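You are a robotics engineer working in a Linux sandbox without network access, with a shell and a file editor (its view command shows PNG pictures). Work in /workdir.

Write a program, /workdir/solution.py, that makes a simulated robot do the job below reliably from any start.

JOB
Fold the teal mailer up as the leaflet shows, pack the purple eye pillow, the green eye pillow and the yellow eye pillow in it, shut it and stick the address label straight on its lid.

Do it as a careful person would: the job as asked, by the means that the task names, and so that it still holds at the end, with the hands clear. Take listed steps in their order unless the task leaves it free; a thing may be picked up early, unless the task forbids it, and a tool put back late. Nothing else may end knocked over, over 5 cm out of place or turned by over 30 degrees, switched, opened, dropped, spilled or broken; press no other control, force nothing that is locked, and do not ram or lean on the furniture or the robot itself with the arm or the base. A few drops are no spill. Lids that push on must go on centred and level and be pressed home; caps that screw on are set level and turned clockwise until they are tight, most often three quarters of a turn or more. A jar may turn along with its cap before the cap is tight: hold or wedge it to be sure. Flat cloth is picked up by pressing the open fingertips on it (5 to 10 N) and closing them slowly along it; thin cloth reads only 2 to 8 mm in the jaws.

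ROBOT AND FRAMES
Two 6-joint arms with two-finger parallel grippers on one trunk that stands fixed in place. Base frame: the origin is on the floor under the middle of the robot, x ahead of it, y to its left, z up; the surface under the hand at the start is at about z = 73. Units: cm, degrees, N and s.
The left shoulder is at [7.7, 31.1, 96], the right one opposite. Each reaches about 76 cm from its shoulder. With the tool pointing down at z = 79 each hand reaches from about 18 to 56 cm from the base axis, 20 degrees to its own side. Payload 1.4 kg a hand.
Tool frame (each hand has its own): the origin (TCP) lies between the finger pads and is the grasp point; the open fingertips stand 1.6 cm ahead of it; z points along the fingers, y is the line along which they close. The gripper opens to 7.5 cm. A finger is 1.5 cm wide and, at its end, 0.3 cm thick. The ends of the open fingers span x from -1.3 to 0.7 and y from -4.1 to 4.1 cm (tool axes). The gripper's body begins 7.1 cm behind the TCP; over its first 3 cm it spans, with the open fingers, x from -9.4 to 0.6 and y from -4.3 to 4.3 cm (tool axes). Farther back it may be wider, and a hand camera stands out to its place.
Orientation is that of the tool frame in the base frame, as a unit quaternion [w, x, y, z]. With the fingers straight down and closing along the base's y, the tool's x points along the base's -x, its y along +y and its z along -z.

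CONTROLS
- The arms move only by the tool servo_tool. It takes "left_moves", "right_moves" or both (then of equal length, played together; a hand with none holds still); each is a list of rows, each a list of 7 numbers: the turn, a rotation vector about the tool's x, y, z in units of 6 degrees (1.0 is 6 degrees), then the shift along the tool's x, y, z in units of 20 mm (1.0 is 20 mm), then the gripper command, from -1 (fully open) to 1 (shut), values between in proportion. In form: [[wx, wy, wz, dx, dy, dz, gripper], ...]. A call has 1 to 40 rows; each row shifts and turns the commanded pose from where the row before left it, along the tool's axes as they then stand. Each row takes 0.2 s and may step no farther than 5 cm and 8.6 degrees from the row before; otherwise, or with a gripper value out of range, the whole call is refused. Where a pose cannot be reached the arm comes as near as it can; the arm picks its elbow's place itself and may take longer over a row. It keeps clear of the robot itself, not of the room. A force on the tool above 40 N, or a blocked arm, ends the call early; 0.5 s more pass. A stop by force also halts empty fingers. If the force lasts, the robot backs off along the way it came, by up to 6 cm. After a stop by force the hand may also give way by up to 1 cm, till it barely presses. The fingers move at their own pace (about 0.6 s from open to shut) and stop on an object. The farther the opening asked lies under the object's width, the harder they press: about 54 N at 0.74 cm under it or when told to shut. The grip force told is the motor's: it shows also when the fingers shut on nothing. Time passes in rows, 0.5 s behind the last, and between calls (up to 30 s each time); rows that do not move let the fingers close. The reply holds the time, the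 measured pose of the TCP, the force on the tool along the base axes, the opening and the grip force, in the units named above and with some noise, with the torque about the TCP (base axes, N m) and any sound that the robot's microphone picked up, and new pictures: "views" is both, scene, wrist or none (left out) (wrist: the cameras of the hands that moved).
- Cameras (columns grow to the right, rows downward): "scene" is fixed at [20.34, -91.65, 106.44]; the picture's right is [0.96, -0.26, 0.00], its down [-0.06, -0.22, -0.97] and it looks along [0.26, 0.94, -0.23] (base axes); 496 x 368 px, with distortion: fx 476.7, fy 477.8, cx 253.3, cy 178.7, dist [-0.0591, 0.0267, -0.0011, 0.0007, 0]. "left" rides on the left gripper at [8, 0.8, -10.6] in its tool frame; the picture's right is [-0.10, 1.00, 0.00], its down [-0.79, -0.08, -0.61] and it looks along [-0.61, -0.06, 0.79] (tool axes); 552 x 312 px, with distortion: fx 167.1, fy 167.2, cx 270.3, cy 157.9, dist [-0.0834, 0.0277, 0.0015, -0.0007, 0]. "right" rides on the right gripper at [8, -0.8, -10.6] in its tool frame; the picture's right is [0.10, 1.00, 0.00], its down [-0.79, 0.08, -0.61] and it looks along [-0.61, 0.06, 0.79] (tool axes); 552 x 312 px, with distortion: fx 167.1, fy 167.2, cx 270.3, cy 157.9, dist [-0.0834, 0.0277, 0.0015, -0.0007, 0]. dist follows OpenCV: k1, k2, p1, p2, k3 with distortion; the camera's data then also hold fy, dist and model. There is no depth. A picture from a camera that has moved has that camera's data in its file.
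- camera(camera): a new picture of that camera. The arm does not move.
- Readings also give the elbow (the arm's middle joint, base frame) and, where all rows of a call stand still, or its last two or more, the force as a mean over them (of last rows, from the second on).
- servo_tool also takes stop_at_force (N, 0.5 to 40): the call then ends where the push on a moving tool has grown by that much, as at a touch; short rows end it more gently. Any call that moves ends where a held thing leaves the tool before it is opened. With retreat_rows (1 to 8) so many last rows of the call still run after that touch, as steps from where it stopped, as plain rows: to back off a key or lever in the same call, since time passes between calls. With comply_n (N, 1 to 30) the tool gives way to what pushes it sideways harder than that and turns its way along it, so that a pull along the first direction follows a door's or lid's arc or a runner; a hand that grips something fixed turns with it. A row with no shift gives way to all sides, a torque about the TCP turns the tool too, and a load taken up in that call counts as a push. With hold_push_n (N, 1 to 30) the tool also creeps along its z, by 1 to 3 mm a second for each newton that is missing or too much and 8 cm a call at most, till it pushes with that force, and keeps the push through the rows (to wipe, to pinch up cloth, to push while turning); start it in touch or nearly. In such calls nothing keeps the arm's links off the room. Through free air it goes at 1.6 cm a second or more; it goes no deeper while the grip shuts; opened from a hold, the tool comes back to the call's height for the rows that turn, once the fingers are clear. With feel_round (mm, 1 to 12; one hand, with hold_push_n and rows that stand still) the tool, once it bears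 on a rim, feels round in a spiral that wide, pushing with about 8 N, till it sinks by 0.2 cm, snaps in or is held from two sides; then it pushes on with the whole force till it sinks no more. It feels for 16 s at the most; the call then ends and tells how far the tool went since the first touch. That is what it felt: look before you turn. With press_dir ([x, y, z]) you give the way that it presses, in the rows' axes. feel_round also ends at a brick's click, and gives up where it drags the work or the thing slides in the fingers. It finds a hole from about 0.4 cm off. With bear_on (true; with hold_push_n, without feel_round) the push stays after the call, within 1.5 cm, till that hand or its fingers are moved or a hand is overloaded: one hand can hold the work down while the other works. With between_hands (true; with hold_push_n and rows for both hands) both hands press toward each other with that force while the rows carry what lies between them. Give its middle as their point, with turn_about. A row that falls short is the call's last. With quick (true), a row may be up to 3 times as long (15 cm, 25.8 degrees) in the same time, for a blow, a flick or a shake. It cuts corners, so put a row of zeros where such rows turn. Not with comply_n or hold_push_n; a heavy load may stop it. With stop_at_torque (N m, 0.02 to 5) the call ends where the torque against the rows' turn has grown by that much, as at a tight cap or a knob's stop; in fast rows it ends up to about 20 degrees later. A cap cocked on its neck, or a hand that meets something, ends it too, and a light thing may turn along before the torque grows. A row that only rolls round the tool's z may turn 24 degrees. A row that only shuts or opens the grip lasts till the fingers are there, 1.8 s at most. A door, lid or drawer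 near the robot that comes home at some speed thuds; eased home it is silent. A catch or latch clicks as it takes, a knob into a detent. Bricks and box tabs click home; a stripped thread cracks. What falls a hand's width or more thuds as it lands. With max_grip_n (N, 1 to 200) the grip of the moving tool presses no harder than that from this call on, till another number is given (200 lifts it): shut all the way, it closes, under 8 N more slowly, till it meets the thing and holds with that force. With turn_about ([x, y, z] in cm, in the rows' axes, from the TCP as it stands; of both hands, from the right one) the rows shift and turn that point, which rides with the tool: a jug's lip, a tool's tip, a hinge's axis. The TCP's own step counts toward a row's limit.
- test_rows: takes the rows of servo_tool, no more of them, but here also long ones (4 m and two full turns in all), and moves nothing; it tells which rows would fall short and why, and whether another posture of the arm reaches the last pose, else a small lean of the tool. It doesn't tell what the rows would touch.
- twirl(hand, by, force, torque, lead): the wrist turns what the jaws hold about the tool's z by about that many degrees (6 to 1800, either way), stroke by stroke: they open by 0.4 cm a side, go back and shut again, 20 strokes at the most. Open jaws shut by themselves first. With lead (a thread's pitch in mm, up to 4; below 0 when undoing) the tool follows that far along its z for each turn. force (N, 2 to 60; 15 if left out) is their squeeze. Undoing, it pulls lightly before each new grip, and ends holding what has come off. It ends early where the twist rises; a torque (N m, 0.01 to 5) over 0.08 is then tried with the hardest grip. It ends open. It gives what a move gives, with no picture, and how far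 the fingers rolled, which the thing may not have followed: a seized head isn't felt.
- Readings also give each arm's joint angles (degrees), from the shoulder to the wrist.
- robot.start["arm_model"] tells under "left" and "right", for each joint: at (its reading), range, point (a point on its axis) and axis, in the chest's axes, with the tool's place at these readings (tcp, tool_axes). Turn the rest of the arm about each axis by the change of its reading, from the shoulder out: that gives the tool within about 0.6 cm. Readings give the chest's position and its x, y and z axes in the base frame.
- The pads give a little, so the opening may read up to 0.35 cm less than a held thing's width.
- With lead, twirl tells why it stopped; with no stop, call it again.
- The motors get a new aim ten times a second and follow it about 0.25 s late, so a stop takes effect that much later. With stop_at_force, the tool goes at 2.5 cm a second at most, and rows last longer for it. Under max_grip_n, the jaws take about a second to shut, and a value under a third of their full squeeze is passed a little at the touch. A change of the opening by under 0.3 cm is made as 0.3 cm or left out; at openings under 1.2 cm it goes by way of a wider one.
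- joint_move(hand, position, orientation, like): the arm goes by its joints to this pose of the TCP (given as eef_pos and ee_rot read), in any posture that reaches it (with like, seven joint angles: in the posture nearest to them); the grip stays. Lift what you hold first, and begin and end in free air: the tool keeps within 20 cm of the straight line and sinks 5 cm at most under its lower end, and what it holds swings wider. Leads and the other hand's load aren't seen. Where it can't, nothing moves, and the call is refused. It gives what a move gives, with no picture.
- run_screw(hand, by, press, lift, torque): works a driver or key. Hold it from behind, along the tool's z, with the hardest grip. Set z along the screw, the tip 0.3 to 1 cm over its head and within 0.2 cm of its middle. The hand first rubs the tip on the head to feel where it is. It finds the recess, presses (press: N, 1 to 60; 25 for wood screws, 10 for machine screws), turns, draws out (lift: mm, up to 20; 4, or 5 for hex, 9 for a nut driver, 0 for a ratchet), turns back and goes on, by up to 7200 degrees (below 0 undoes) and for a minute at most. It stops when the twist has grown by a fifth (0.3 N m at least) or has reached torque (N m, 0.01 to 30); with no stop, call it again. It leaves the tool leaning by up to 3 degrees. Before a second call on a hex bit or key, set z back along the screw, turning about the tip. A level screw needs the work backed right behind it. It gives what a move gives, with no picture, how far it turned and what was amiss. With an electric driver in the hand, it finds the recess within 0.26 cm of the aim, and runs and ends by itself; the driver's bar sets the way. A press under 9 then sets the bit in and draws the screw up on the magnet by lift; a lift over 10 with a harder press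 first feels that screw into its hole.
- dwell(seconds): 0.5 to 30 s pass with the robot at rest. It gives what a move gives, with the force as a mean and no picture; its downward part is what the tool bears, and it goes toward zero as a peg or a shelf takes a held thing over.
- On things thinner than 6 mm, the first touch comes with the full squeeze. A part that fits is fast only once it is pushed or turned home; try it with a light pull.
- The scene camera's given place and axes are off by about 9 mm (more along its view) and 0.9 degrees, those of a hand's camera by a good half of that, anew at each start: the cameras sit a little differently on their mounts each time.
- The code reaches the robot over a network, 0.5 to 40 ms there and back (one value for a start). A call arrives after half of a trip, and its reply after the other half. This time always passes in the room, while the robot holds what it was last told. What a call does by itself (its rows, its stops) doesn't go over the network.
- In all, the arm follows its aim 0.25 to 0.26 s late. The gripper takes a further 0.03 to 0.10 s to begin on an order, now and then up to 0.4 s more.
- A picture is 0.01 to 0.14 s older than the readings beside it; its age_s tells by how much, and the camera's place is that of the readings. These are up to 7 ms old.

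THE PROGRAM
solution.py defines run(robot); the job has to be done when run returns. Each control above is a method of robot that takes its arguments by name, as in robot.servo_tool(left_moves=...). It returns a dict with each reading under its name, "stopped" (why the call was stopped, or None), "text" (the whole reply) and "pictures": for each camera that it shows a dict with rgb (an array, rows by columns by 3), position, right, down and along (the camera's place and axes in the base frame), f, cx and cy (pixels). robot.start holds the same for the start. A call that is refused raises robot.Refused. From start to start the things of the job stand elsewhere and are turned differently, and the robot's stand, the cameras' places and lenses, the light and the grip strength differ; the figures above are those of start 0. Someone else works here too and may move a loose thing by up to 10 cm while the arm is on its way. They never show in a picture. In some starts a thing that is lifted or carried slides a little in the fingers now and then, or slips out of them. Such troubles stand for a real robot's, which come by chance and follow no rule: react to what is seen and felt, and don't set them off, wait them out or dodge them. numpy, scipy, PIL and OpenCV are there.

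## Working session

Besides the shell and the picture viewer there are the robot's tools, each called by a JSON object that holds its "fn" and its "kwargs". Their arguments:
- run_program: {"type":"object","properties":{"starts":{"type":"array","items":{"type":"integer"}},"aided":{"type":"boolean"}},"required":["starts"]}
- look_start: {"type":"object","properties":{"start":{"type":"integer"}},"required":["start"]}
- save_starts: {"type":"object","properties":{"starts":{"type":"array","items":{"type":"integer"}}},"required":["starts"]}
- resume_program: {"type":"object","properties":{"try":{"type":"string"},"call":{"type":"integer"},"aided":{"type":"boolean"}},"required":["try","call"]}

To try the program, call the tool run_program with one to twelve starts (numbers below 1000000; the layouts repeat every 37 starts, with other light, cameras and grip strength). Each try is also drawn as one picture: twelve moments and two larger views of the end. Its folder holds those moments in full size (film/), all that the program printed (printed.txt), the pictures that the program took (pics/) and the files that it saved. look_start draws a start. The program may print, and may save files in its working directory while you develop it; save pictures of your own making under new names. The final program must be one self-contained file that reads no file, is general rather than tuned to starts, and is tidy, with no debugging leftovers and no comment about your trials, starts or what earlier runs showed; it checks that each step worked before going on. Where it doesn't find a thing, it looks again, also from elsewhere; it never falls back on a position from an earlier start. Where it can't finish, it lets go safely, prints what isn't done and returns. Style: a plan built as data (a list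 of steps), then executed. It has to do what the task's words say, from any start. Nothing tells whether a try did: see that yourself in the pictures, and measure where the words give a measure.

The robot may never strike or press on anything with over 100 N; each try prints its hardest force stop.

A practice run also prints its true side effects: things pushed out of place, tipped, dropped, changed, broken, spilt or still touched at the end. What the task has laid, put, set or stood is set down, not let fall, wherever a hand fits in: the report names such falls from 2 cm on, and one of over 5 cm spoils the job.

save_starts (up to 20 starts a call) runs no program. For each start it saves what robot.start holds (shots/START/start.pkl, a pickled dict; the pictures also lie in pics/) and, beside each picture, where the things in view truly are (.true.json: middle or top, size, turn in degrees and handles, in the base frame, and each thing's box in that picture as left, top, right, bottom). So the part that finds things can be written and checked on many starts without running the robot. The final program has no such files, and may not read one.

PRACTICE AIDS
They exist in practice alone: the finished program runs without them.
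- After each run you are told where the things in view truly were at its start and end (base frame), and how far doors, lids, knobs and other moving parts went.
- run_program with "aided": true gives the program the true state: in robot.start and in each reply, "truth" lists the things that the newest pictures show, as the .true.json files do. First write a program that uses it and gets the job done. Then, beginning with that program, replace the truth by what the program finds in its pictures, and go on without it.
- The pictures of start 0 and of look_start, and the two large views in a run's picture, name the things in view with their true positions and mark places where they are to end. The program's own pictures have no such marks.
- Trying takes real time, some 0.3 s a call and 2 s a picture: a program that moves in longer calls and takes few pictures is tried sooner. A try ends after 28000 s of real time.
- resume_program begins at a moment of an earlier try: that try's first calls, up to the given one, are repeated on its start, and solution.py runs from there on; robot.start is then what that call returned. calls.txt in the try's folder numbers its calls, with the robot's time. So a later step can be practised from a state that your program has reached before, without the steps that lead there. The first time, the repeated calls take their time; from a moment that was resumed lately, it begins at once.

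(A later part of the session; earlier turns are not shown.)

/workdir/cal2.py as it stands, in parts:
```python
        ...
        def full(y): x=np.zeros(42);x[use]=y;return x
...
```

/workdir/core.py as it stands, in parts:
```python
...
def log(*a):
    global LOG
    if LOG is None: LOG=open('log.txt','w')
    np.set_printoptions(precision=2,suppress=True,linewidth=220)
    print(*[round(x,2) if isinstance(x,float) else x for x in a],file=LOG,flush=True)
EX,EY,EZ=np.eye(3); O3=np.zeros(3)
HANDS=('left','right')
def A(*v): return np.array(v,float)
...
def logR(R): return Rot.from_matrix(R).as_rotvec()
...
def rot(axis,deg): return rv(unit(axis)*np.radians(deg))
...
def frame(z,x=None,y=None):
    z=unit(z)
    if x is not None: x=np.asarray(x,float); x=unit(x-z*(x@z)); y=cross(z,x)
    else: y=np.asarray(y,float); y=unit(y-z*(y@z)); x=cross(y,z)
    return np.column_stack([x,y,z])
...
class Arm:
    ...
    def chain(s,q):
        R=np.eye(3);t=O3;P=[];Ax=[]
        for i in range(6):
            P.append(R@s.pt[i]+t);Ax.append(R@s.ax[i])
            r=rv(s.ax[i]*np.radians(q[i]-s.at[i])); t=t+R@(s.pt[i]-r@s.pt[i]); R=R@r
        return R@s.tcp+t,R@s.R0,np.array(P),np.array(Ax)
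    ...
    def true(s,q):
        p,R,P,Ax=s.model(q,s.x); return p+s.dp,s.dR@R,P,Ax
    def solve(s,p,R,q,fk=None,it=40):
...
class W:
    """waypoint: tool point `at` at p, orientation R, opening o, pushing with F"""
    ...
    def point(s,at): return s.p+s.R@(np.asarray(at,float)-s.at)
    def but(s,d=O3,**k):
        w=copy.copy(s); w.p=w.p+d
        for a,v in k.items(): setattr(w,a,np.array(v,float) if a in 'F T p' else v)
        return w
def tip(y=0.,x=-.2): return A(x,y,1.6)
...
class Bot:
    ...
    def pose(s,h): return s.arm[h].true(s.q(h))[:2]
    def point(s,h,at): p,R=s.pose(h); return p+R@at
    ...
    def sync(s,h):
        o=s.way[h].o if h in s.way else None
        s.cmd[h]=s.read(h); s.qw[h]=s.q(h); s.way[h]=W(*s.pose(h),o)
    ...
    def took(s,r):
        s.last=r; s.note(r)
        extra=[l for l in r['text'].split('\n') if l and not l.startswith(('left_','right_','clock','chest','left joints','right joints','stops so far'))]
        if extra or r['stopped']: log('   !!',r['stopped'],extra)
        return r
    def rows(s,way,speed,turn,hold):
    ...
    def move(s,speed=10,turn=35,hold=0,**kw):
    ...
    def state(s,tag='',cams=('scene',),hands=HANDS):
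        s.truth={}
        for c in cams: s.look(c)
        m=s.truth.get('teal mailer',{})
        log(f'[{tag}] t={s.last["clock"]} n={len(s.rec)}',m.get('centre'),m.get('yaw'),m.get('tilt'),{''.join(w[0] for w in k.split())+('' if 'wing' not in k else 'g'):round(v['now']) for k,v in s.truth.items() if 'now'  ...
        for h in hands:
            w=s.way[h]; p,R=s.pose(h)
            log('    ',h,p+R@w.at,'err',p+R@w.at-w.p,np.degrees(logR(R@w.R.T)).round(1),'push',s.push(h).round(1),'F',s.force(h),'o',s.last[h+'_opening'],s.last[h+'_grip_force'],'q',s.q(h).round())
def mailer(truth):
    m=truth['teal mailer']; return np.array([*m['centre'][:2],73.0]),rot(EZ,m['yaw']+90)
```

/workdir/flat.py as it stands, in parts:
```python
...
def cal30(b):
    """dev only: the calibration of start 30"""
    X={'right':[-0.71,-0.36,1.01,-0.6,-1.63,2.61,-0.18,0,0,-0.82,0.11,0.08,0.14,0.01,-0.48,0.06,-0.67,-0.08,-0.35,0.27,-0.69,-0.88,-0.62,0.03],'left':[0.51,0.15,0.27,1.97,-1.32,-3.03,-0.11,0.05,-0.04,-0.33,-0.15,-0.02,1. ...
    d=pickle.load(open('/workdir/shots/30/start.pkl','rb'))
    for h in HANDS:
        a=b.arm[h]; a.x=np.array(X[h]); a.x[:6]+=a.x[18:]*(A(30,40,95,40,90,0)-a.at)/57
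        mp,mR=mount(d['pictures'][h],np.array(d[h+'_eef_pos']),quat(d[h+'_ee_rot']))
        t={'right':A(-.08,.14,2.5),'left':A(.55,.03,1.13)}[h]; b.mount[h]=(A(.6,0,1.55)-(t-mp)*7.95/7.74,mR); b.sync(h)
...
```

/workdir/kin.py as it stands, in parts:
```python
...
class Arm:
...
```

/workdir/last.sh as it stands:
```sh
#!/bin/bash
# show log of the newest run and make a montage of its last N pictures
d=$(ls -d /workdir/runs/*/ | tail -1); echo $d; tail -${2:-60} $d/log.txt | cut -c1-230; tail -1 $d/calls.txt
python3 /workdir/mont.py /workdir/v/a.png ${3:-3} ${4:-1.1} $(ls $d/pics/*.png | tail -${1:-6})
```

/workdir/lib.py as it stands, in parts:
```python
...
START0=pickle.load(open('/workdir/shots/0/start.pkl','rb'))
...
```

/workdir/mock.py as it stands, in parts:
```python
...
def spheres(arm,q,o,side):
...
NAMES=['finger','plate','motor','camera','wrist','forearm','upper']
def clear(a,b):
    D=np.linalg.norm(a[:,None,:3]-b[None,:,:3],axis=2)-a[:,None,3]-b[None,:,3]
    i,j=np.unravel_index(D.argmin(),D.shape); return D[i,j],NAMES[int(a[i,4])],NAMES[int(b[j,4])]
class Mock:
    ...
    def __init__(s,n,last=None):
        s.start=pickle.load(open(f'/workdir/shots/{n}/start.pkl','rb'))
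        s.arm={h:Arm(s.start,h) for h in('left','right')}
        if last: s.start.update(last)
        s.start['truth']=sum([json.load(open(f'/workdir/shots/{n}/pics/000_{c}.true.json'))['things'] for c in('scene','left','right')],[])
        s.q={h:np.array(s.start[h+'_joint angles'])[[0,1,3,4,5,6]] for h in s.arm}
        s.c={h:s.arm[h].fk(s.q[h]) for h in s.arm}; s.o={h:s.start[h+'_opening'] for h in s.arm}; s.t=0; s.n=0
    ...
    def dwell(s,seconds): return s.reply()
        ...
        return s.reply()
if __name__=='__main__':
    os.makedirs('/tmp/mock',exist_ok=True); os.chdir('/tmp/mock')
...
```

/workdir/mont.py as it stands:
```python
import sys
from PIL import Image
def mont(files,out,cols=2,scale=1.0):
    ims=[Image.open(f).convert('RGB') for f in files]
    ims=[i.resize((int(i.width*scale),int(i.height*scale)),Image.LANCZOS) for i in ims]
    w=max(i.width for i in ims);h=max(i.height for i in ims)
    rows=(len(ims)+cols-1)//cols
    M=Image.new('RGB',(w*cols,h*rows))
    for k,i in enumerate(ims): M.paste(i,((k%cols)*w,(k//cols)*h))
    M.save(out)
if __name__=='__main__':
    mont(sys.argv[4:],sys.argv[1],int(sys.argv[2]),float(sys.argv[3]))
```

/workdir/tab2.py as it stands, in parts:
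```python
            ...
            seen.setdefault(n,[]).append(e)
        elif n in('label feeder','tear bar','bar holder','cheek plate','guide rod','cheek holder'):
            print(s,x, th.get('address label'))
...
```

```bash
cd /workdir; cat > solution.py <<'E'
import sys; sys.path.insert(0,'/workdir')
from flat import *
def run(robot):
    b=Bot(robot); h='right'; b.sync(h)
    b.state('before',hands=[]); c,M=mailer(b.truth); U,V,Z=M.T; P=lambda u,v,z=0:c+M@A(u,v,z)
    R0=frame(-Z,x=-V); T=tip()
    def arc(a,f=0,r=4.8):
        s,k=np.sin(np.radians(a)),np.cos(np.radians(a))
        return W(P(-6.65-r*k,-7,.15+r*s),rot(V,np.interp(a,[20,60,170],[-3,-15,-5]))@R0,0,T,f*(s*U+k*Z))
    for top,t in ((130,5),(130,15),(130,30),(130,60),(140,30)):
        b.move(right=[arc(a,4) for a in range(60,top+1,10)],speed=8,hold=1)
        for i in range(max(1,t//30)): b.took(robot.dwell(seconds=min(t,30)))
        b.state(f'held {t}',hands=[h])
        b.move(right=[arc(a) for a in range(top,59,-10)],speed=8,hold=1); b.state(f'back',hands=[])
    b.took(robot.dwell(seconds=30)); b.state('waited',('scene','right'))
E
```

```text
(no output)
```

{"fn": "resume_program", "kwargs": {"try": "020_start30", "call": 86, "aided": true}}

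```text
start 30: the program ran to its end; ended at 284 s after 30 calls; force stops 0; side effects: order box is still touched; picture: runs/021_start30/film.png
truly, at the start (base frame, cm): teal mailer middle [36.7, -0.6, 73.1], turned -88.0 degrees; eye pillow middle [27.8, 32.5, 73.9], turned 168.0 degrees; teal mailer inside top [37.1, -0.6, 73.3], turned -88.0 degrees; eye pillow middle [40.8, 34.3, 73.9], turned -74.0 degrees; eye pillow middle [60.6, 27.5, 73.9], turned 162.0 degrees; address label middle [46.6, -32.0, 80.5], turned -115.0 degrees; foam insert middle [36.7, 53.5, 75.3], turned -89.0 degrees; teal mailer front wall middle [26.8, -1.0, 73.1], turned to 0.0 degrees (shut 90.0, open 0.0); teal mailer right front ear middle [27.5, -14.5, 73.1], turned to -0.0 degrees (shut 90.0, open 0.0); gift tray middle [36.7, 72.0, 75.1], turned -90.0 degrees; teal mailer right outer wall middle [37.3, -14.7, 73.1], turned to 0.0 degrees (shut 90.0, open 0.0); teal mailer left front ear middle [26.3, 12.4, 73.1], turned to -0.0 degrees (shut 90.0, open 0.0); teal mailer right wall top middle [37.4, -18.3, 73.1], turned to 0.0 degrees (shut 90.0, open 0.0); teal mailer left outer wall middle [36.1, 13.5, 73.1], turned to 0.0 degrees (shut 90.0, open 0.0); teal mailer back wall middle [46.6, -0.2, 73.1], turned to -0.0 degrees (shut 90.0, open 0.0); teal mailer right inner wall middle [37.6, -21.8, 73.1], turned to 0.0 degrees (shut 90.0, open 0.0)
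truly, at the end (base frame, cm): teal mailer middle [38.3, -0.9, 73.1], turned -85.0 degrees; eye pillow middle [27.8, 32.5, 73.9], turned 168.0 degrees; teal mailer inside top [38.7, -0.9, 73.3], turned -85.0 degrees; eye pillow middle [40.8, 34.3, 73.9], turned -74.0 degrees; eye pillow middle [60.6, 27.5, 73.9], turned 162.0 degrees; address label middle [46.6, -32.0, 80.5], turned -115.0 degrees; teal mailer right front ear middle [32.4, -15.0, 76.2], turned to -1.1 degrees (shut 90.0, open 0.0); teal mailer left outer wall middle [37.1, 13.1, 73.2], turned to 0.0 degrees (shut 90.0, open 0.0); teal mailer front wall middle [31.3, -1.5, 76.4], turned to 83.2 degrees (shut 90.0, open 0.0); teal mailer left back ear middle [46.9, 13.3, 73.2], turned to 0.0 degrees (shut 90.0, open 0.0); teal mailer left wall top middle [36.8, 16.7, 73.2], turned to -0.0 degrees (shut 90.0, open 0.0); teal mailer back wall middle [48.2, -0.1, 73.1], turned to 0.0 degrees (shut 90.0, open 0.0); teal mailer left front ear middle [30.1, 11.9, 76.2], turned to -1.1 degrees (shut 90.0, open 0.0); teal mailer right outer wall middle [39.5, -15.0, 73.2], turned to 0.0 degrees (shut 90.0, open 0.0); teal mailer left inner wall middle [36.5, 20.2, 73.2], turned to -0.0 degrees (shut 90.0, open 0.0); teal mailer right wall top middle [39.8, -18.6, 73.2], turned to -0.0 degrees (shut 90.0, open 0.0)
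truly, parts that move: teal mailer front wall turns from 90 (shut) to 0 (open) degrees: 0 at the start, 0 to 139.8 on the way, 83.2 at the end; teal mailer right front ear turns from 90 (shut) to 0 (open) degrees: -0 at the start, -10.1 to -0 on the way, -1.1 at the end; teal mailer right outer wall turns from 90 (shut) to 0 (open) degrees: 0 at the start, 0 to 0 on the way, 0 at the end; teal mailer left front ear turns from 90 (shut) to 0 (open) degrees: -0 at the start, -10.1 to -0 on the way, -1.1 at the end; teal mailer right wall top turns from 90 (shut) to 0 (open) degrees: 0 at the start, 0 to 0 on the way, -0 at the end; teal mailer left outer wall turns from 90 (shut) to 0 (open) degrees: 0 at the start, 0 to 0 on the way, 0 at the end; teal mailer back wall turns from 90 (shut) to 0 (open) degrees: -0 at the start, -0 to 0.1 on the way, 0 at the end; teal mailer right inner wall turns from 90 (shut) to 0 (open) degrees: 0 at the start, 0 to 0 on the way, 0 at the end
```

```bash
cd /workdir; ./last.sh 4 60 4 0.9; sed -n 10,16p runs/020*/calls.txt
```

```text
/workdir/runs/021_start30/
resumed True
[before] t=86.1 n=1 [38.2, -0.9, 73.1] -86.0 0 {'fw': 136, 'rfe': -3, 'lfe': -3}
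[held 5] t=94.5 n=2 [38.2, -0.9, 73.1] -86.0 0 {'rfe': -3, 'fw': 136, 'lfe': -3}
     right [35.27 -7.72 76.16] err [ 0.14  0.42 -0.66] [0.9 0.  0. ] push [ 1.6 -0.4  1.9] F [-5.1  0.4  4.5] o 0.0 42.7 q [ 46.  33. 111.  28.  97. -52.]
[back] t=96.9 n=3 [38.2, -0.9, 73.1] -86.0 0 {'rfe': -1, 'fw': 80, 'lfe': -1}
[held 15] t=114.7 n=4 [38.2, -0.9, 73.1] -86.0 0 {'rfe': -4, 'fw': 137, 'lfe': -4}
     right [35.41 -7.97 76.16] err [ 0.27  0.16 -0.67] [ 0.9 -0.5 -0.1] push [ 1.1 -0.   2.1] F [-5.  -0.2  4.2] o 0.0 42.9 q [ 45.  33. 111.  27.  97. -52.]
[back] t=117.0 n=5 [38.2, -0.9, 73.1] -86.0 0 {'rfe': -1, 'fw': 81, 'lfe': -1}
[held 30] t=149.8 n=6 [38.2, -0.9, 73.1] -86.0 0 {'rfe': -5, 'fw': 137, 'lfe': -5}
     right [35.51 -8.08 76.18] err [ 0.37  0.05 -0.65] [ 0.5 -0.2 -0.5] push [1.  0.2 2.2] F [-4.8  0.1  3.8] o 0.0 43.3 q [ 45.  33. 110.  28.  97. -52.]
[back] t=152.2 n=7 [38.2, -0.9, 73.1] -86.0 0 {'rfe': -1, 'fw': 82, 'lfe': -1}
[held 60] t=215.5 n=8 [38.3, -0.9, 73.1] -85.0 0 {'rfe': -4, 'fw': 137, 'lfe': -4}
     right [35.47 -8.09 76.13] err [ 0.33  0.04 -0.7 ] [ 0.6 -0.2 -0.3] push [0.9 0.2 2.4] F [-4.   0.8  4.1] o 0.0 43.3 q [ 45.  33. 111.  28.  97. -52.]
[back] t=217.9 n=9 [38.3, -0.9, 73.1] -85.0 0 {'rfe': -1, 'fw': 82, 'lfe': -1}
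[held 30] t=250.9 n=10 [38.3, -0.9, 73.1] -85.0 0 {'rfe': -10, 'fw': 140, 'lfe': -10}
     right [35.59 -8.   75.89] err [-0.13  0.09 -0.35] [ 0.6  0.2 -0.2] push [ 2.2 -0.1 -1.1] F [-5.3 -0.2  7. ] o 0.0 42.5 q [ 45.  35. 109.  29.  96. -53.]
[back] t=253.4 n=11 [38.3, -0.9, 73.1] -85.0 0 {'rfe': -1, 'fw': 83, 'lfe': -1}
[waited] t=284.0 n=13 [38.3, -0.9, 73.1] -85.0 0 {'rfe': -1, 'fw': 83, 'lfe': -1}
     left [40.55  6.62 72.77] err [-0.    0.22 -0.23] [0.8 0.1 0.3] push [ -0.2   0.  -19.2] F [ 0.6 -0.3 19.7] o 0.0 37.9 q [25. 46. 99. 23. 73. 31.]
     right [29.94 -8.88 76.04] err [ 0.28 -0.37 -1.26] [-0.1  0.1 -0. ] push [-5.4  0.5 11.8] F [ 0.5  1.  -0.3] o 0.0 43.1 q [ 54.  25. 127.  17. 103. -45.]
116 284.0 s camera
10 12.1 s servo_tool
11 13.1 s servo_tool
12 14.6 s servo_tool
13 14.6 s camera
14 14.6 s camera
15 16.9 s servo_tool
16 16.9 s camera
```

```bash
cd /workdir; cat > solution.py <<'E'
import sys,re; sys.path.insert(0,'/workdir')
from flat import *
def rand_pose(rng,h,box):
    s=1 if h=='left' else -1
    p=A(rng.uniform(*box[0]),s*rng.uniform(*box[1]),rng.uniform(*box[2]))
    R=rot([rng.normal(),rng.normal(),0],rng.uniform(0,65))@rot(EZ,rng.uniform(-130,130))@np.diag([-1.,1,-1]); return p,R
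def probe(b,rng,hands,box,data):
    while True:
        tg={h:rand_pose(rng,h,box) for h in hands}; Q={h:[] for h in hands}; rows={h:[] for h in hands}; ok=True
        for h in hands:
            a=b.arm[h]; q0=b.q(h); q1,e=a.solve(*tg[h],q0,a.chain)
            if e>.05 or (q1<a.rng[:,0]+6).any() or (q1>a.rng[:,1]-6).any(): ok=False; break
            p0,R0=b.cmd[h]
            for t in 1-(1-np.arange(1,41)/40)**1.3:
                q=q0+(q1-q0)*t; p,R=a.chain(q)[:2]; Q[h].append(q)
                rows[h].append([*map(float,np.degrees(logR(R0.T@R))/6),*map(float,R0.T@(p-p0)/2),float(1-b.way[h].o/3.75)]); p0,R0=p,R
        if ok: break
    r=b.r.test_rows(**{h+'_moves':rows[h] for h in hands})
    data.append(dict(Q={h:np.array(Q[h]) if h in Q else np.array([b.q(h)]*40) for h in HANDS},o=b.way[hands[0]].o,text=r['text'],hands=hands))
def run(robot):
    b=Bot(robot); cal30(b); rng=np.random.default_rng(0); data=[]; D=np.diag([-1.,1,-1])
    for o in (7.5,0):
        b.move(left=W([28,38,95],D,o),right=W([28,-38,95],D,o),speed=20,hold=3)
        for i in range(90): probe(b,rng,[HANDS[i%2]],((12,26),(-5,35),(74,92)),data)
        for i in range(160): probe(b,rng,HANDS,((32,48),(-8,14),(74,92)),data)
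        pickle.dump(data,open('probe.pkl','wb')); log(len(data),time.time()-b.t0)
    for F,d,yaw in ((4,A(0,4,0),0),(8,A(0,-4,0),0),(6,A(3,0,0),0),(8,O3,15)):
        b.state('before',hands=[]); c,M=mailer(b.truth); U,V,Z=M.T; P=lambda u,v,z=0:c+M@A(u,v,z)
        w=W(P(5,0,0),frame(-Z,x=-U),7.5,tip())
        b.move(right=[w.but(d=5*Z),w.but(d=Z)],speed=15); b.move(right=[w,w.but(F=-F*Z)],speed=3); b.state('press',(),['right'])
        for t in (.33,.67,1):
            b.move(right=w.but(F=-F*Z,d=d*t,R=rot(Z,yaw*t)@w.R),speed=3,turn=8); b.state('drag',hands=['right'])
        w=b.way['right']; b.move(right=[w.but(F=O3,p=b.point('right',tip()),R=b.pose('right')[1]),w.but(F=O3,d=4*Z)])
    b.state('end')
E
```

```text
(no output)
```

{"fn": "run_program", "kwargs": {"starts": [30], "aided": true}}

```text
start 30: the program ran to its end; ended at 54 s after 543 calls; force stops 0; side effects: none; picture: runs/022_start30/film.png
truly, at the start (base frame, cm): teal mailer middle [36.7, -0.6, 73.1], turned -88.0 degrees; eye pillow middle [27.8, 32.5, 73.9], turned 168.0 degrees; teal mailer inside top [37.1, -0.6, 73.3], turned -88.0 degrees; eye pillow middle [40.8, 34.3, 73.9], turned -74.0 degrees; eye pillow middle [60.6, 27.5, 73.9], turned 162.0 degrees; address label middle [46.6, -32.0, 80.5], turned -115.0 degrees; foam insert middle [36.7, 53.5, 75.3], turned -89.0 degrees; teal mailer front wall middle [26.8, -1.0, 73.1], turned to 0.0 degrees (shut 90.0, open 0.0); teal mailer right front ear middle [27.5, -14.5, 73.1], turned to -0.0 degrees (shut 90.0, open 0.0); gift tray middle [36.7, 72.0, 75.1], turned -90.0 degrees; teal mailer right outer wall middle [37.3, -14.7, 73.1], turned to 0.0 degrees (shut 90.0, open 0.0); teal mailer left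 front ear middle [26.3, 12.4, 73.1], turned to -0.0 degrees (shut 90.0, open 0.0); teal mailer right wall top middle [37.4, -18.3, 73.1], turned to 0.0 degrees (shut 90.0, open 0.0); teal mailer left outer wall middle [36.1, 13.5, 73.1], turned to 0.0 degrees (shut 90.0, open 0.0); teal mailer back wall middle [46.6, -0.2, 73.1], turned to -0.0 degrees (shut 90.0, open 0.0); teal mailer right inner wall middle [37.6, -21.8, 73.1], turned to 0.0 degrees (shut 90.0, open 0.0)
truly, at the end (base frame, cm): teal mailer middle [36.9, -0.4, 73.1], turned -87.0 degrees; eye pillow middle [27.8, 32.5, 73.9], turned 168.0 degrees; teal mailer inside top [37.3, -0.4, 73.3], turned -87.0 degrees; eye pillow middle [40.8, 34.3, 73.9], turned -74.0 degrees; eye pillow middle [60.6, 27.5, 73.9], turned 162.0 degrees; address label middle [46.6, -32.0, 80.5], turned -115.0 degrees; teal mailer back wall middle [46.8, 0.1, 73.1], turned to -0.0 degrees (shut 90.0, open 0.0); teal mailer right back ear middle [47.3, -13.4, 73.2], turned to 0.0 degrees (shut 90.0, open 0.0); teal mailer front wall middle [27.1, -0.8, 73.2], turned to 0.0 degrees (shut 90.0, open 0.0); teal mailer right outer wall middle [37.5, -14.5, 73.2], turned to 0.0 degrees (shut 90.0, open 0.0); teal mailer left back ear middle [46.1, 13.5, 73.2], turned to 0.0 degrees (shut 90.0, open 0.0); teal mailer lid middle [56.5, 0.5, 73.2], turned to 0.0 degrees (shut 90.0, open 0.0); teal mailer left outer wall middle [36.3, 13.7, 73.2], turned to 0.0 degrees (shut 90.0, open 0.0); teal mailer right wall top middle [37.7, -18.0, 73.2], turned to 0.0 degrees (shut 90.0, open 0.0); teal mailer left wall top middle [36.1, 17.3, 73.2], turned to 0.0 degrees (shut 90.0, open 0.0); teal mailer right lid wing middle [57.2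, -11.6, 73.2], turned to 0.0 degrees (shut 90.0, open 0.0)
truly, parts that move: teal mailer front wall turns from 90 (shut) to 0 (open) degrees: 0 at the start, 0 to 0 on the way, 0 at the end; teal mailer right front ear turns from 90 (shut) to 0 (open) degrees: -0 at the start, -0 to -0 on the way, 0 at the end; teal mailer right outer wall turns from 90 (shut) to 0 (open) degrees: 0 at the start, 0 to 0.1 on the way, 0 at the end; teal mailer left front ear turns from 90 (shut) to 0 (open) degrees: -0 at the start, -0 to -0 on the way, 0 at the end; teal mailer right wall top turns from 90 (shut) to 0 (open) degrees: 0 at the start, 0 to 0 on the way, 0 at the end; teal mailer left outer wall turns from 90 (shut) to 0 (open) degrees: 0 at the start, 0 to 0 on the way, 0 at the end; teal mailer back wall turns from 90 (shut) to 0 (open) degrees: -0 at the start, -0 to -0 on the way, -0 at the end; teal mailer right inner wall turns from 90 (shut) to 0 (open) degrees: 0 at the start, 0 to 0 on the way, 0 at the end
```

```bash
cd /workdir; ./last.sh 4 60 4 0.9; python3 - <<'E'
import pickle,glob
d=pickle.load(open(sorted(glob.glob('runs/*/probe.pkl'))[-1],'rb'))
for e in d[:4]+d[100:106]: print(e['text'][:400])
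E
```

```text
/workdir/runs/022_start30/
250 82.76
500 161.19
[before] t=12.9 n=1 [36.7, -0.6, 73.1] -88.0 0 {}
[press] t=26.4 n=1 None None None {}
     right [41.78 -0.51 72.98] err [ 0.09 -0.08 -0.02] [ 0.1 -0.1  0.3] push [-0.1  0.1 -3.9] F [-0.3 -1.2  4.2] o 7.5 0.1 q [38. 65. 57. 57. 92. 32.]
[drag] t=27.5 n=2 [36.6, -0.3, 73.1] -88.0 0 {}
     right [41.75  0.08 73.06] err [ 0.06 -0.81  0.06] [-0.9  0.6  0. ] push [-0.2  1.2 -4.5] F [ 2.4 -0.1  4.8] o 7.47 0.0 q [38. 68. 52. 61. 92. 33.]
[drag] t=28.6 n=3 [36.6, 0.3, 73.1] -88.0 0 {}
     right [41.75  1.46 72.98] err [ 0.05 -0.79 -0.02] [-0.8  0.3  0. ] push [-0.3  1.1 -4.2] F [-1.  -2.2  2.3] o 7.5 0.1 q [40. 70. 47. 63. 92. 34.]
[drag] t=29.8 n=4 [36.5, 0.9, 73.1] -88.0 0 {}
     right [41.75  2.74 72.92] err [ 0.05 -0.83 -0.08] [-0.9  0.5 -0.1] push [-0.3  1.1 -4.1] F [-2.9 -4.9  4.3] o 7.47 0.1 q [41. 74. 39. 68. 92. 35.]
[before] t=31.1 n=5 [36.5, 0.9, 73.1] -88.0 0 {}
[press] t=33.6 n=5 None None None {}
     right [41.42  1.1  72.88] err [-0.07  0.03 -0.12] [ 0.  -0.1 -0.1] push [ 0.1 -0.1 -7.6] F [-0.5 -0.3  6.6] o 7.5 0.1 q [40. 67. 53. 60. 92. 34.]
[drag] t=34.7 n=6 [36.5, 0.9, 73.1] -88.0 0 {}
     right [41.44  0.98 72.97] err [-0.05  1.22 -0.03] [ 1.3 -0.8 -0. ] push [ 0.4 -1.7 -7.3] F [0.6 4.  8. ] o 7.47 0.0 q [39. 65. 57. 56. 91. 34.]
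[drag] t=35.8 n=7 [36.6, 0.5, 73.1] -87.0 0 {}
     right [41.55  0.36 73.07] err [0.06 1.97 0.07] [ 2.9 -1.1 -0.3] push [ 0.5 -2.6 -7.2] F [1.7 4.  8.6] o 7.45 0.1 q [38. 63. 61. 53. 90. 33.]
[drag] t=36.9 n=8 [36.6, -0.4, 73.1] -87.0 0 {}
     right [41.66 -0.85 73.12] err [0.16 2.08 0.12] [ 3.  -1.2 -0.2] push [ 0.5 -2.8 -7.3] F [0.8 3.5 6.7] o 7.47 0.1 q [37. 61. 65. 51. 90. 32.]
[before] t=38.5 n=9 [36.6, -0.5, 73.2] -87.0 0 {}
[press] t=40.9 n=9 None None None {}
     right [41.61 -0.29 72.94] err [ 0.02 -0.05 -0.06] [0.1 0.1 0.1] push [-0.   0.  -5.8] F [0.6 0.2 4.6] o 7.5 0.1 q [38. 65. 57. 58. 92. 32.]
[drag] t=41.8 n=10 [36.6, -0.5, 73.1] -87.0 0 {}
     right [41.85 -0.48 72.94] err [-0.74 -0.24 -0.06] [-0.7  1.1  0.2] push [ 0.8  0.1 -6.1] F [-2.5 -2.2  5.5] o 7.5 0.0 q [38. 68. 52. 61. 92. 31.]
[drag] t=42.8 n=11 [36.6, -0.5, 73.1] -87.0 0 {}
     right [41.93 -0.5  72.91] err [-1.67 -0.27 -0.09] [-1.   2.8  0.8] push [ 1.9 -0.1 -6.1] F [-2.9 -2.   5.8] o 7.5 0.1 q [38. 70. 47. 65. 91. 30.]
[drag] t=43.7 n=12 [36.9, -0.4, 73.2] -87.0 0 {}
     right [42.36 -0.43 72.88] err [-2.23 -0.19 -0.12] [-1.   4.1  1.2] push [ 2.5 -0.3 -6.1] F [-4.6 -2.   5. ] o 7.5 0.1 q [37. 74. 40. 70. 90. 29.]
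[before] t=45.5 n=13 [36.9, -0.4, 73.1] -88.0 0 {}
[press] t=47.9 n=13 None None None {}
     right [41.89 -0.31 72.88] err [-0.01 -0.08 -0.12] [0.2 0.1 0. ] push [-0.1  0.1 -7.6] F [-2.1 -2.7  6.5] o 7.5 0.0 q [38. 66. 56. 58. 92. 32.]
[drag] t=49.2 n=14 [36.9, -0.4, 73.1] -88.0 0 {}
     right [42.11 -0.22 72.87] err [ 0.21  0.   -0.13] [ 0.6  0.1 -1.2] push [-0.3  0.  -7.5] F [ 0.1 -0.6  7.3] o 7.5 0.0 q [38. 67. 54. 59. 92. 29.]
[drag] t=50.6 n=15 [36.9, -0.4, 73.1] -87.0 0 {}
     right [41.97 -0.18 72.85] err [ 0.07  0.05 -0.15] [ 0.7  0.2 -1.1] push [-0.1 -0.1 -7.4] F [-2.3 -2.8  7.1] o 7.5 0.1 q [38. 67. 54. 59. 91. 24.]
[drag] t=52.0 n=16 [36.9, -0.4, 73.1] -87.0 0 {}
     right [41.89 -0.18 72.84] err [-0.01  0.05 -0.16] [ 0.5  0.6 -1.6] push [-0.  -0.1 -7.4] F [-2.  -1.   7.4] o 7.5 0.0 q [39. 68. 52. 60. 91. 20.]
[end] t=53.5 n=17 [36.9, -0.4, 73.1] -87.0 0 {}
     left [27.98 38.05 94.95] err [-0.02  0.05 -0.05] [-0.2  0.1 -0.1] push [ 0.1 -0.2  0.4] F [ 0.2 -0.3  0.2] o 0.0 42.4 q [-19.  -1. 112.  68.  91. -15.]
     right [41.75 -0.32 76.58] err [-0.15 -0.09 -0.42] [ 0.1  0.6 -0.5] push [ 0.1 -0.   1.3] F [-0.3 -0.3  0.6] o 7.5 0.0 q [39. 64. 50. 65. 92. 19.]
543 53.6 s camera
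every row is in reach
every row is in reach
every row is in reach
every row is in reach
every row is in reach
left hand would fall short: row 28 (row 28: the arm would meet the other arm; short by 0.4 cm and 1.0 degrees; another posture of the arm reaches the last pose)
right hand would fall short: row 28 (row 28: the arm would meet the other arm; short by 1.3 cm and 1.0 degrees; another posture of the arm reaches the last pose)
every row is in reach
every row is in reach
every row is in reach
left hand would fall short: row 32 (row 32: the arm would meet the other arm; short by 0.3 cm and 0.0 degrees; another posture of the arm reaches the last pose)
```

```bash
cd /workdir; cat > colfit.py <<'E'
import pickle,re,numpy as np,collections
from mock import *
from lib import START0
np.set_printoptions(precision=1,suppress=True,linewidth=200)
d=pickle.load(open('runs/022_start30/probe.pkl','rb')); arm={h:Arm(START0,h) for h in('left','right')}
why=collections.Counter(); pair=collections.defaultdict(list); body=[]; free=[]
for e in d:
    m=re.findall(r'(left|right) hand would fall short: row (\d+)[^(]*\(row \d+: ([^;]*);',e['text'])
    k=min([int(x[1]) for x in m]+[41])-1
    w=[x for x in m if int(x[1])-1==k]; why[w[0][2] if w else 'free']+=1
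    def S(i): return {h:spheres(arm[h],e['Q'][h][i],e['o'],h) for h in arm}
    if w and 'other arm' in w[0][2]:
        s=S(k); c=clear(s['left'],s['right']); s=S(k-1); pair[tuple(sorted(c[1:]))].append((c[0],clear(s['left'],s['right'])[0]))
    elif w and 'body' in w[0][2]:
        h=w[0][0]; x=S(k)[h]; dd=np.hypot(np.maximum(x[:,0]-16.5,0),np.maximum(x[:,2]-83.4,0))-x[:,3]; j=dd.argmin(); dc=np.hypot(x[:,0],x[:,1])-x[:,3]
        body.append((NAMES[int(x[j,4])],round(dd[j],1),x[j,:3].round(),round(dc.min(),1)))
    if len(e['hands'])==2 and k>3:
        s=S(min(k-2,39)); free.append(clear(s['left'],s['right']))
print(why)
for k,v in pair.items(): print(k,np.sort(np.array(v)[:,0]))
print(sorted([(round(float(f[0]),1),*f[1:]) for f in free])[:25])
for n in NAMES: print(n,np.sort([b[1] for b in body if b[0]==n]))
print([b for b in body if b[1]>5])
E
python3 colfit.py
```

```text
Counter({'free': 323, 'the arm would meet the other arm': 98, "the arm would meet the robot's body": 79})
('camera', 'plate') [-2.2 -1.8 -1.6 -1.3 -1.   1.3]
('finger', 'wrist') [-0.4  0.3  0.6  0.6  1.2  1.3  1.3  1.4  1.9]
('camera', 'wrist') [-1.  -0.9 -0.4 -0.3  0.3  0.5  0.6  0.9]
('finger', 'plate') [-2.5 -2.  -1.9 -1.9 -1.9 -1.7 -1.7 -1.2 -1.1  0.   0.2  1.   1.5]
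('plate', 'wrist') [-1.8 -1.7 -0.9 -0.8 -0.7 -0.7 -0.6 -0.5 -0.   0.   0.2  0.3  0.5  0.9  1.6]
('plate', 'plate') [-1.9 -1.5 -1.4 -1.1 -0.6 -0.6 -0.5 -0.2  0.4  0.6  0.8  1.8]
('forearm', 'wrist') [1.2 1.3]
('wrist', 'wrist') [-1.  -0.2  0.2  0.3  0.3  0.4  0.5  0.6  0.7  0.7  0.7  0.7  1.1  1.2  1.2  1.3  1.3  1.4  1.5  1.5  1.7]
('camera', 'finger') [-2.1 -1.9 -0.9 -0.5]
('finger', 'motor') [-1.  -0.9  0.9  1.9]
('camera', 'motor') [-0.6]
('camera', 'camera') [-0.4  0. ]
('motor', 'wrist') [-0.1]
[(-5.8, 'forearm', 'wrist'), (-5.3, 'motor', 'wrist'), (-5.3, 'motor', 'wrist'), (-5.0, 'motor', 'wrist'), (-4.6, 'wrist', 'motor'), (-4.6, 'wrist', 'motor'), (-4.3, 'motor', 'wrist'), (-4.0, 'motor', 'forearm'), (-4.0, 'plate', 'forearm'), (-4.0, 'plate', 'wrist'), (-4.0, 'wrist', 'wrist'), (-3.9, 'wrist', 'camera'), (-3.8, 'forearm', 'forearm'), (-3.6, 'wrist', 'forearm'), (-3.5, 'forearm', 'forearm'), (-3.5, 'plate', 'motor'), (-3.4, 'wrist', 'camera'), (-3.4, 'wrist', 'finger'), (-3.3, 'motor', 'wrist'), (-3.2, 'plate', 'motor'), (-3.2, 'wrist', 'wrist'), (-3.1, 'wrist', 'wrist'), (-3.0, 'motor', 'plate'), (-2.9, 'camera', 'motor'), (-2.9, 'forearm', 'wrist')]
finger [-0.6 -0.5 -0.5 -0.3 -0.3 -0.3 -0.3 -0.3 -0.3 -0.3 -0.3 -0.3 -0.2 -0.1 -0.1 -0.1 -0.1  0.   0.   0.  -0.   0.1  0.1  0.1  0.2  0.2  0.3  0.4  0.5  0.8  0.8  0.9  0.9  1.   1.1  1.1  1.1  1.2  1.3
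  1.3  1.3  1.5  1.7  2.3  2.3  2.6  3.1  3.2  4.7  5.2  5.3  5.4  6.1  6.8  8.1]
plate [-1.2 -1.1 -0.8  0.3  0.4  2.4]
motor [-1.]
camera [-0.5 -0.3 -0.2 -0.1  0.5  0.6  0.7  0.8  0.9  1.1  1.1  1.1  1.2  1.3  1.3  1.4]
wrist []
forearm []
upper [8.8]
[('finger', np.float64(6.8), array([ 23., -21.,  85.]), np.float64(26.5)), ('finger', np.float64(5.4), array([19., 31., 89.]), np.float64(24.8)), ('finger', np.float64(5.2), array([19., 24., 88.]), np.float64(26.3)), ('finger', np.float64(5.3), array([ 21., -29.,  87.]), np.float64(26.0)), ('finger', np.float64(6.1), array([18., 34., 90.]), np.float64(25.6)), ('finger', np.float64(8.1), array([20., 25., 91.]), np.float64(23.3)), ('upper', np.float64(8.8), array([ 8., 30., 96.]), np.float64(26.0))]
```

```bash
cd /workdir; cat > lay.py <<'E'
import json,numpy as np,cv2
from core import *
from flat import H
def things(n):
    T=[]
    for c in('scene','left','right'):
        for t in json.load(open(f'/workdir/shots/{n}/pics/000_{c}.true.json'))['things']:
            if not any(t['name']==u['name'] and t.get('centre')==u.get('centre') for u in T): T.append(t)
    return T
if __name__=='__main__':
    s=2.4; tiles=[]
    for n in range(37):
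        im=np.full((int(80*s),int(130*s),3),255,np.uint8); px=lambda p:np.int32(np.c_[(68-np.array(p)[:,1])*s,(88-np.array(p)[:,0])*s])
        T=things(n); cv2.line(im,*map(tuple,px([[16.5,40],[16.5,-40]])),(0,0,0),2)
        for t in T:
            if 'size' not in t or 'centre' not in t: continue
            c=np.array(t['centre'][:2]); R=rot(EZ,t['yaw'])[:2,:2]
            if t['name']=='teal mailer':
                h=np.array([p for p in H if p]); h=np.r_[h,h[::-1]*[1,-1]]; cv2.fillPoly(im,[px(c+h@rot(EZ,t['yaw']+90)[:2,:2].T)],(170,170,0)); m=t
            else:
                q=np.array([[1,1],[1,-1],[-1,-1],[-1,1]])*np.array(t['size'][:2])/2
                cv2.fillPoly(im,[px(c+q@R.T)],{'eye pillow':(200,0,200),'address label':(0,0,255),'label feeder':(90,90,90)}.get(t['name'],(0,160,255)))
                if t['name']=='address label': cv2.polylines(im,[px(c+(np.array([[6,6],[6,-6],[-6,-6],[-6,6]])+[0,3.8])@R.T)],True,(0,0,0))
                if t['name']=='foam insert':
                    e=c[0]-16.5; cv2.line(im,*map(tuple,px([[e,68],[e,-62]])),(0,120,0),1); cv2.line(im,*map(tuple,px([[e+50,20],[e+50,-30]])),(0,120,0),1)
        cv2.putText(im,f"{n} {m['centre'][:2]} {m['yaw']+90:.0f}",(3,12),0,.42,(0,0,0)); cv2.rectangle(im,(0,0),im.shape[1::-1],(0,0,0)); tiles.append(im)
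    tiles+=[tiles[0]*0]*5
    cv2.imwrite('v/a.png',np.vstack([np.hstack(tiles[i*6:i*6+6]) for i in range(7)]))
E
python3 lay.py
```

```text
(no output)
```

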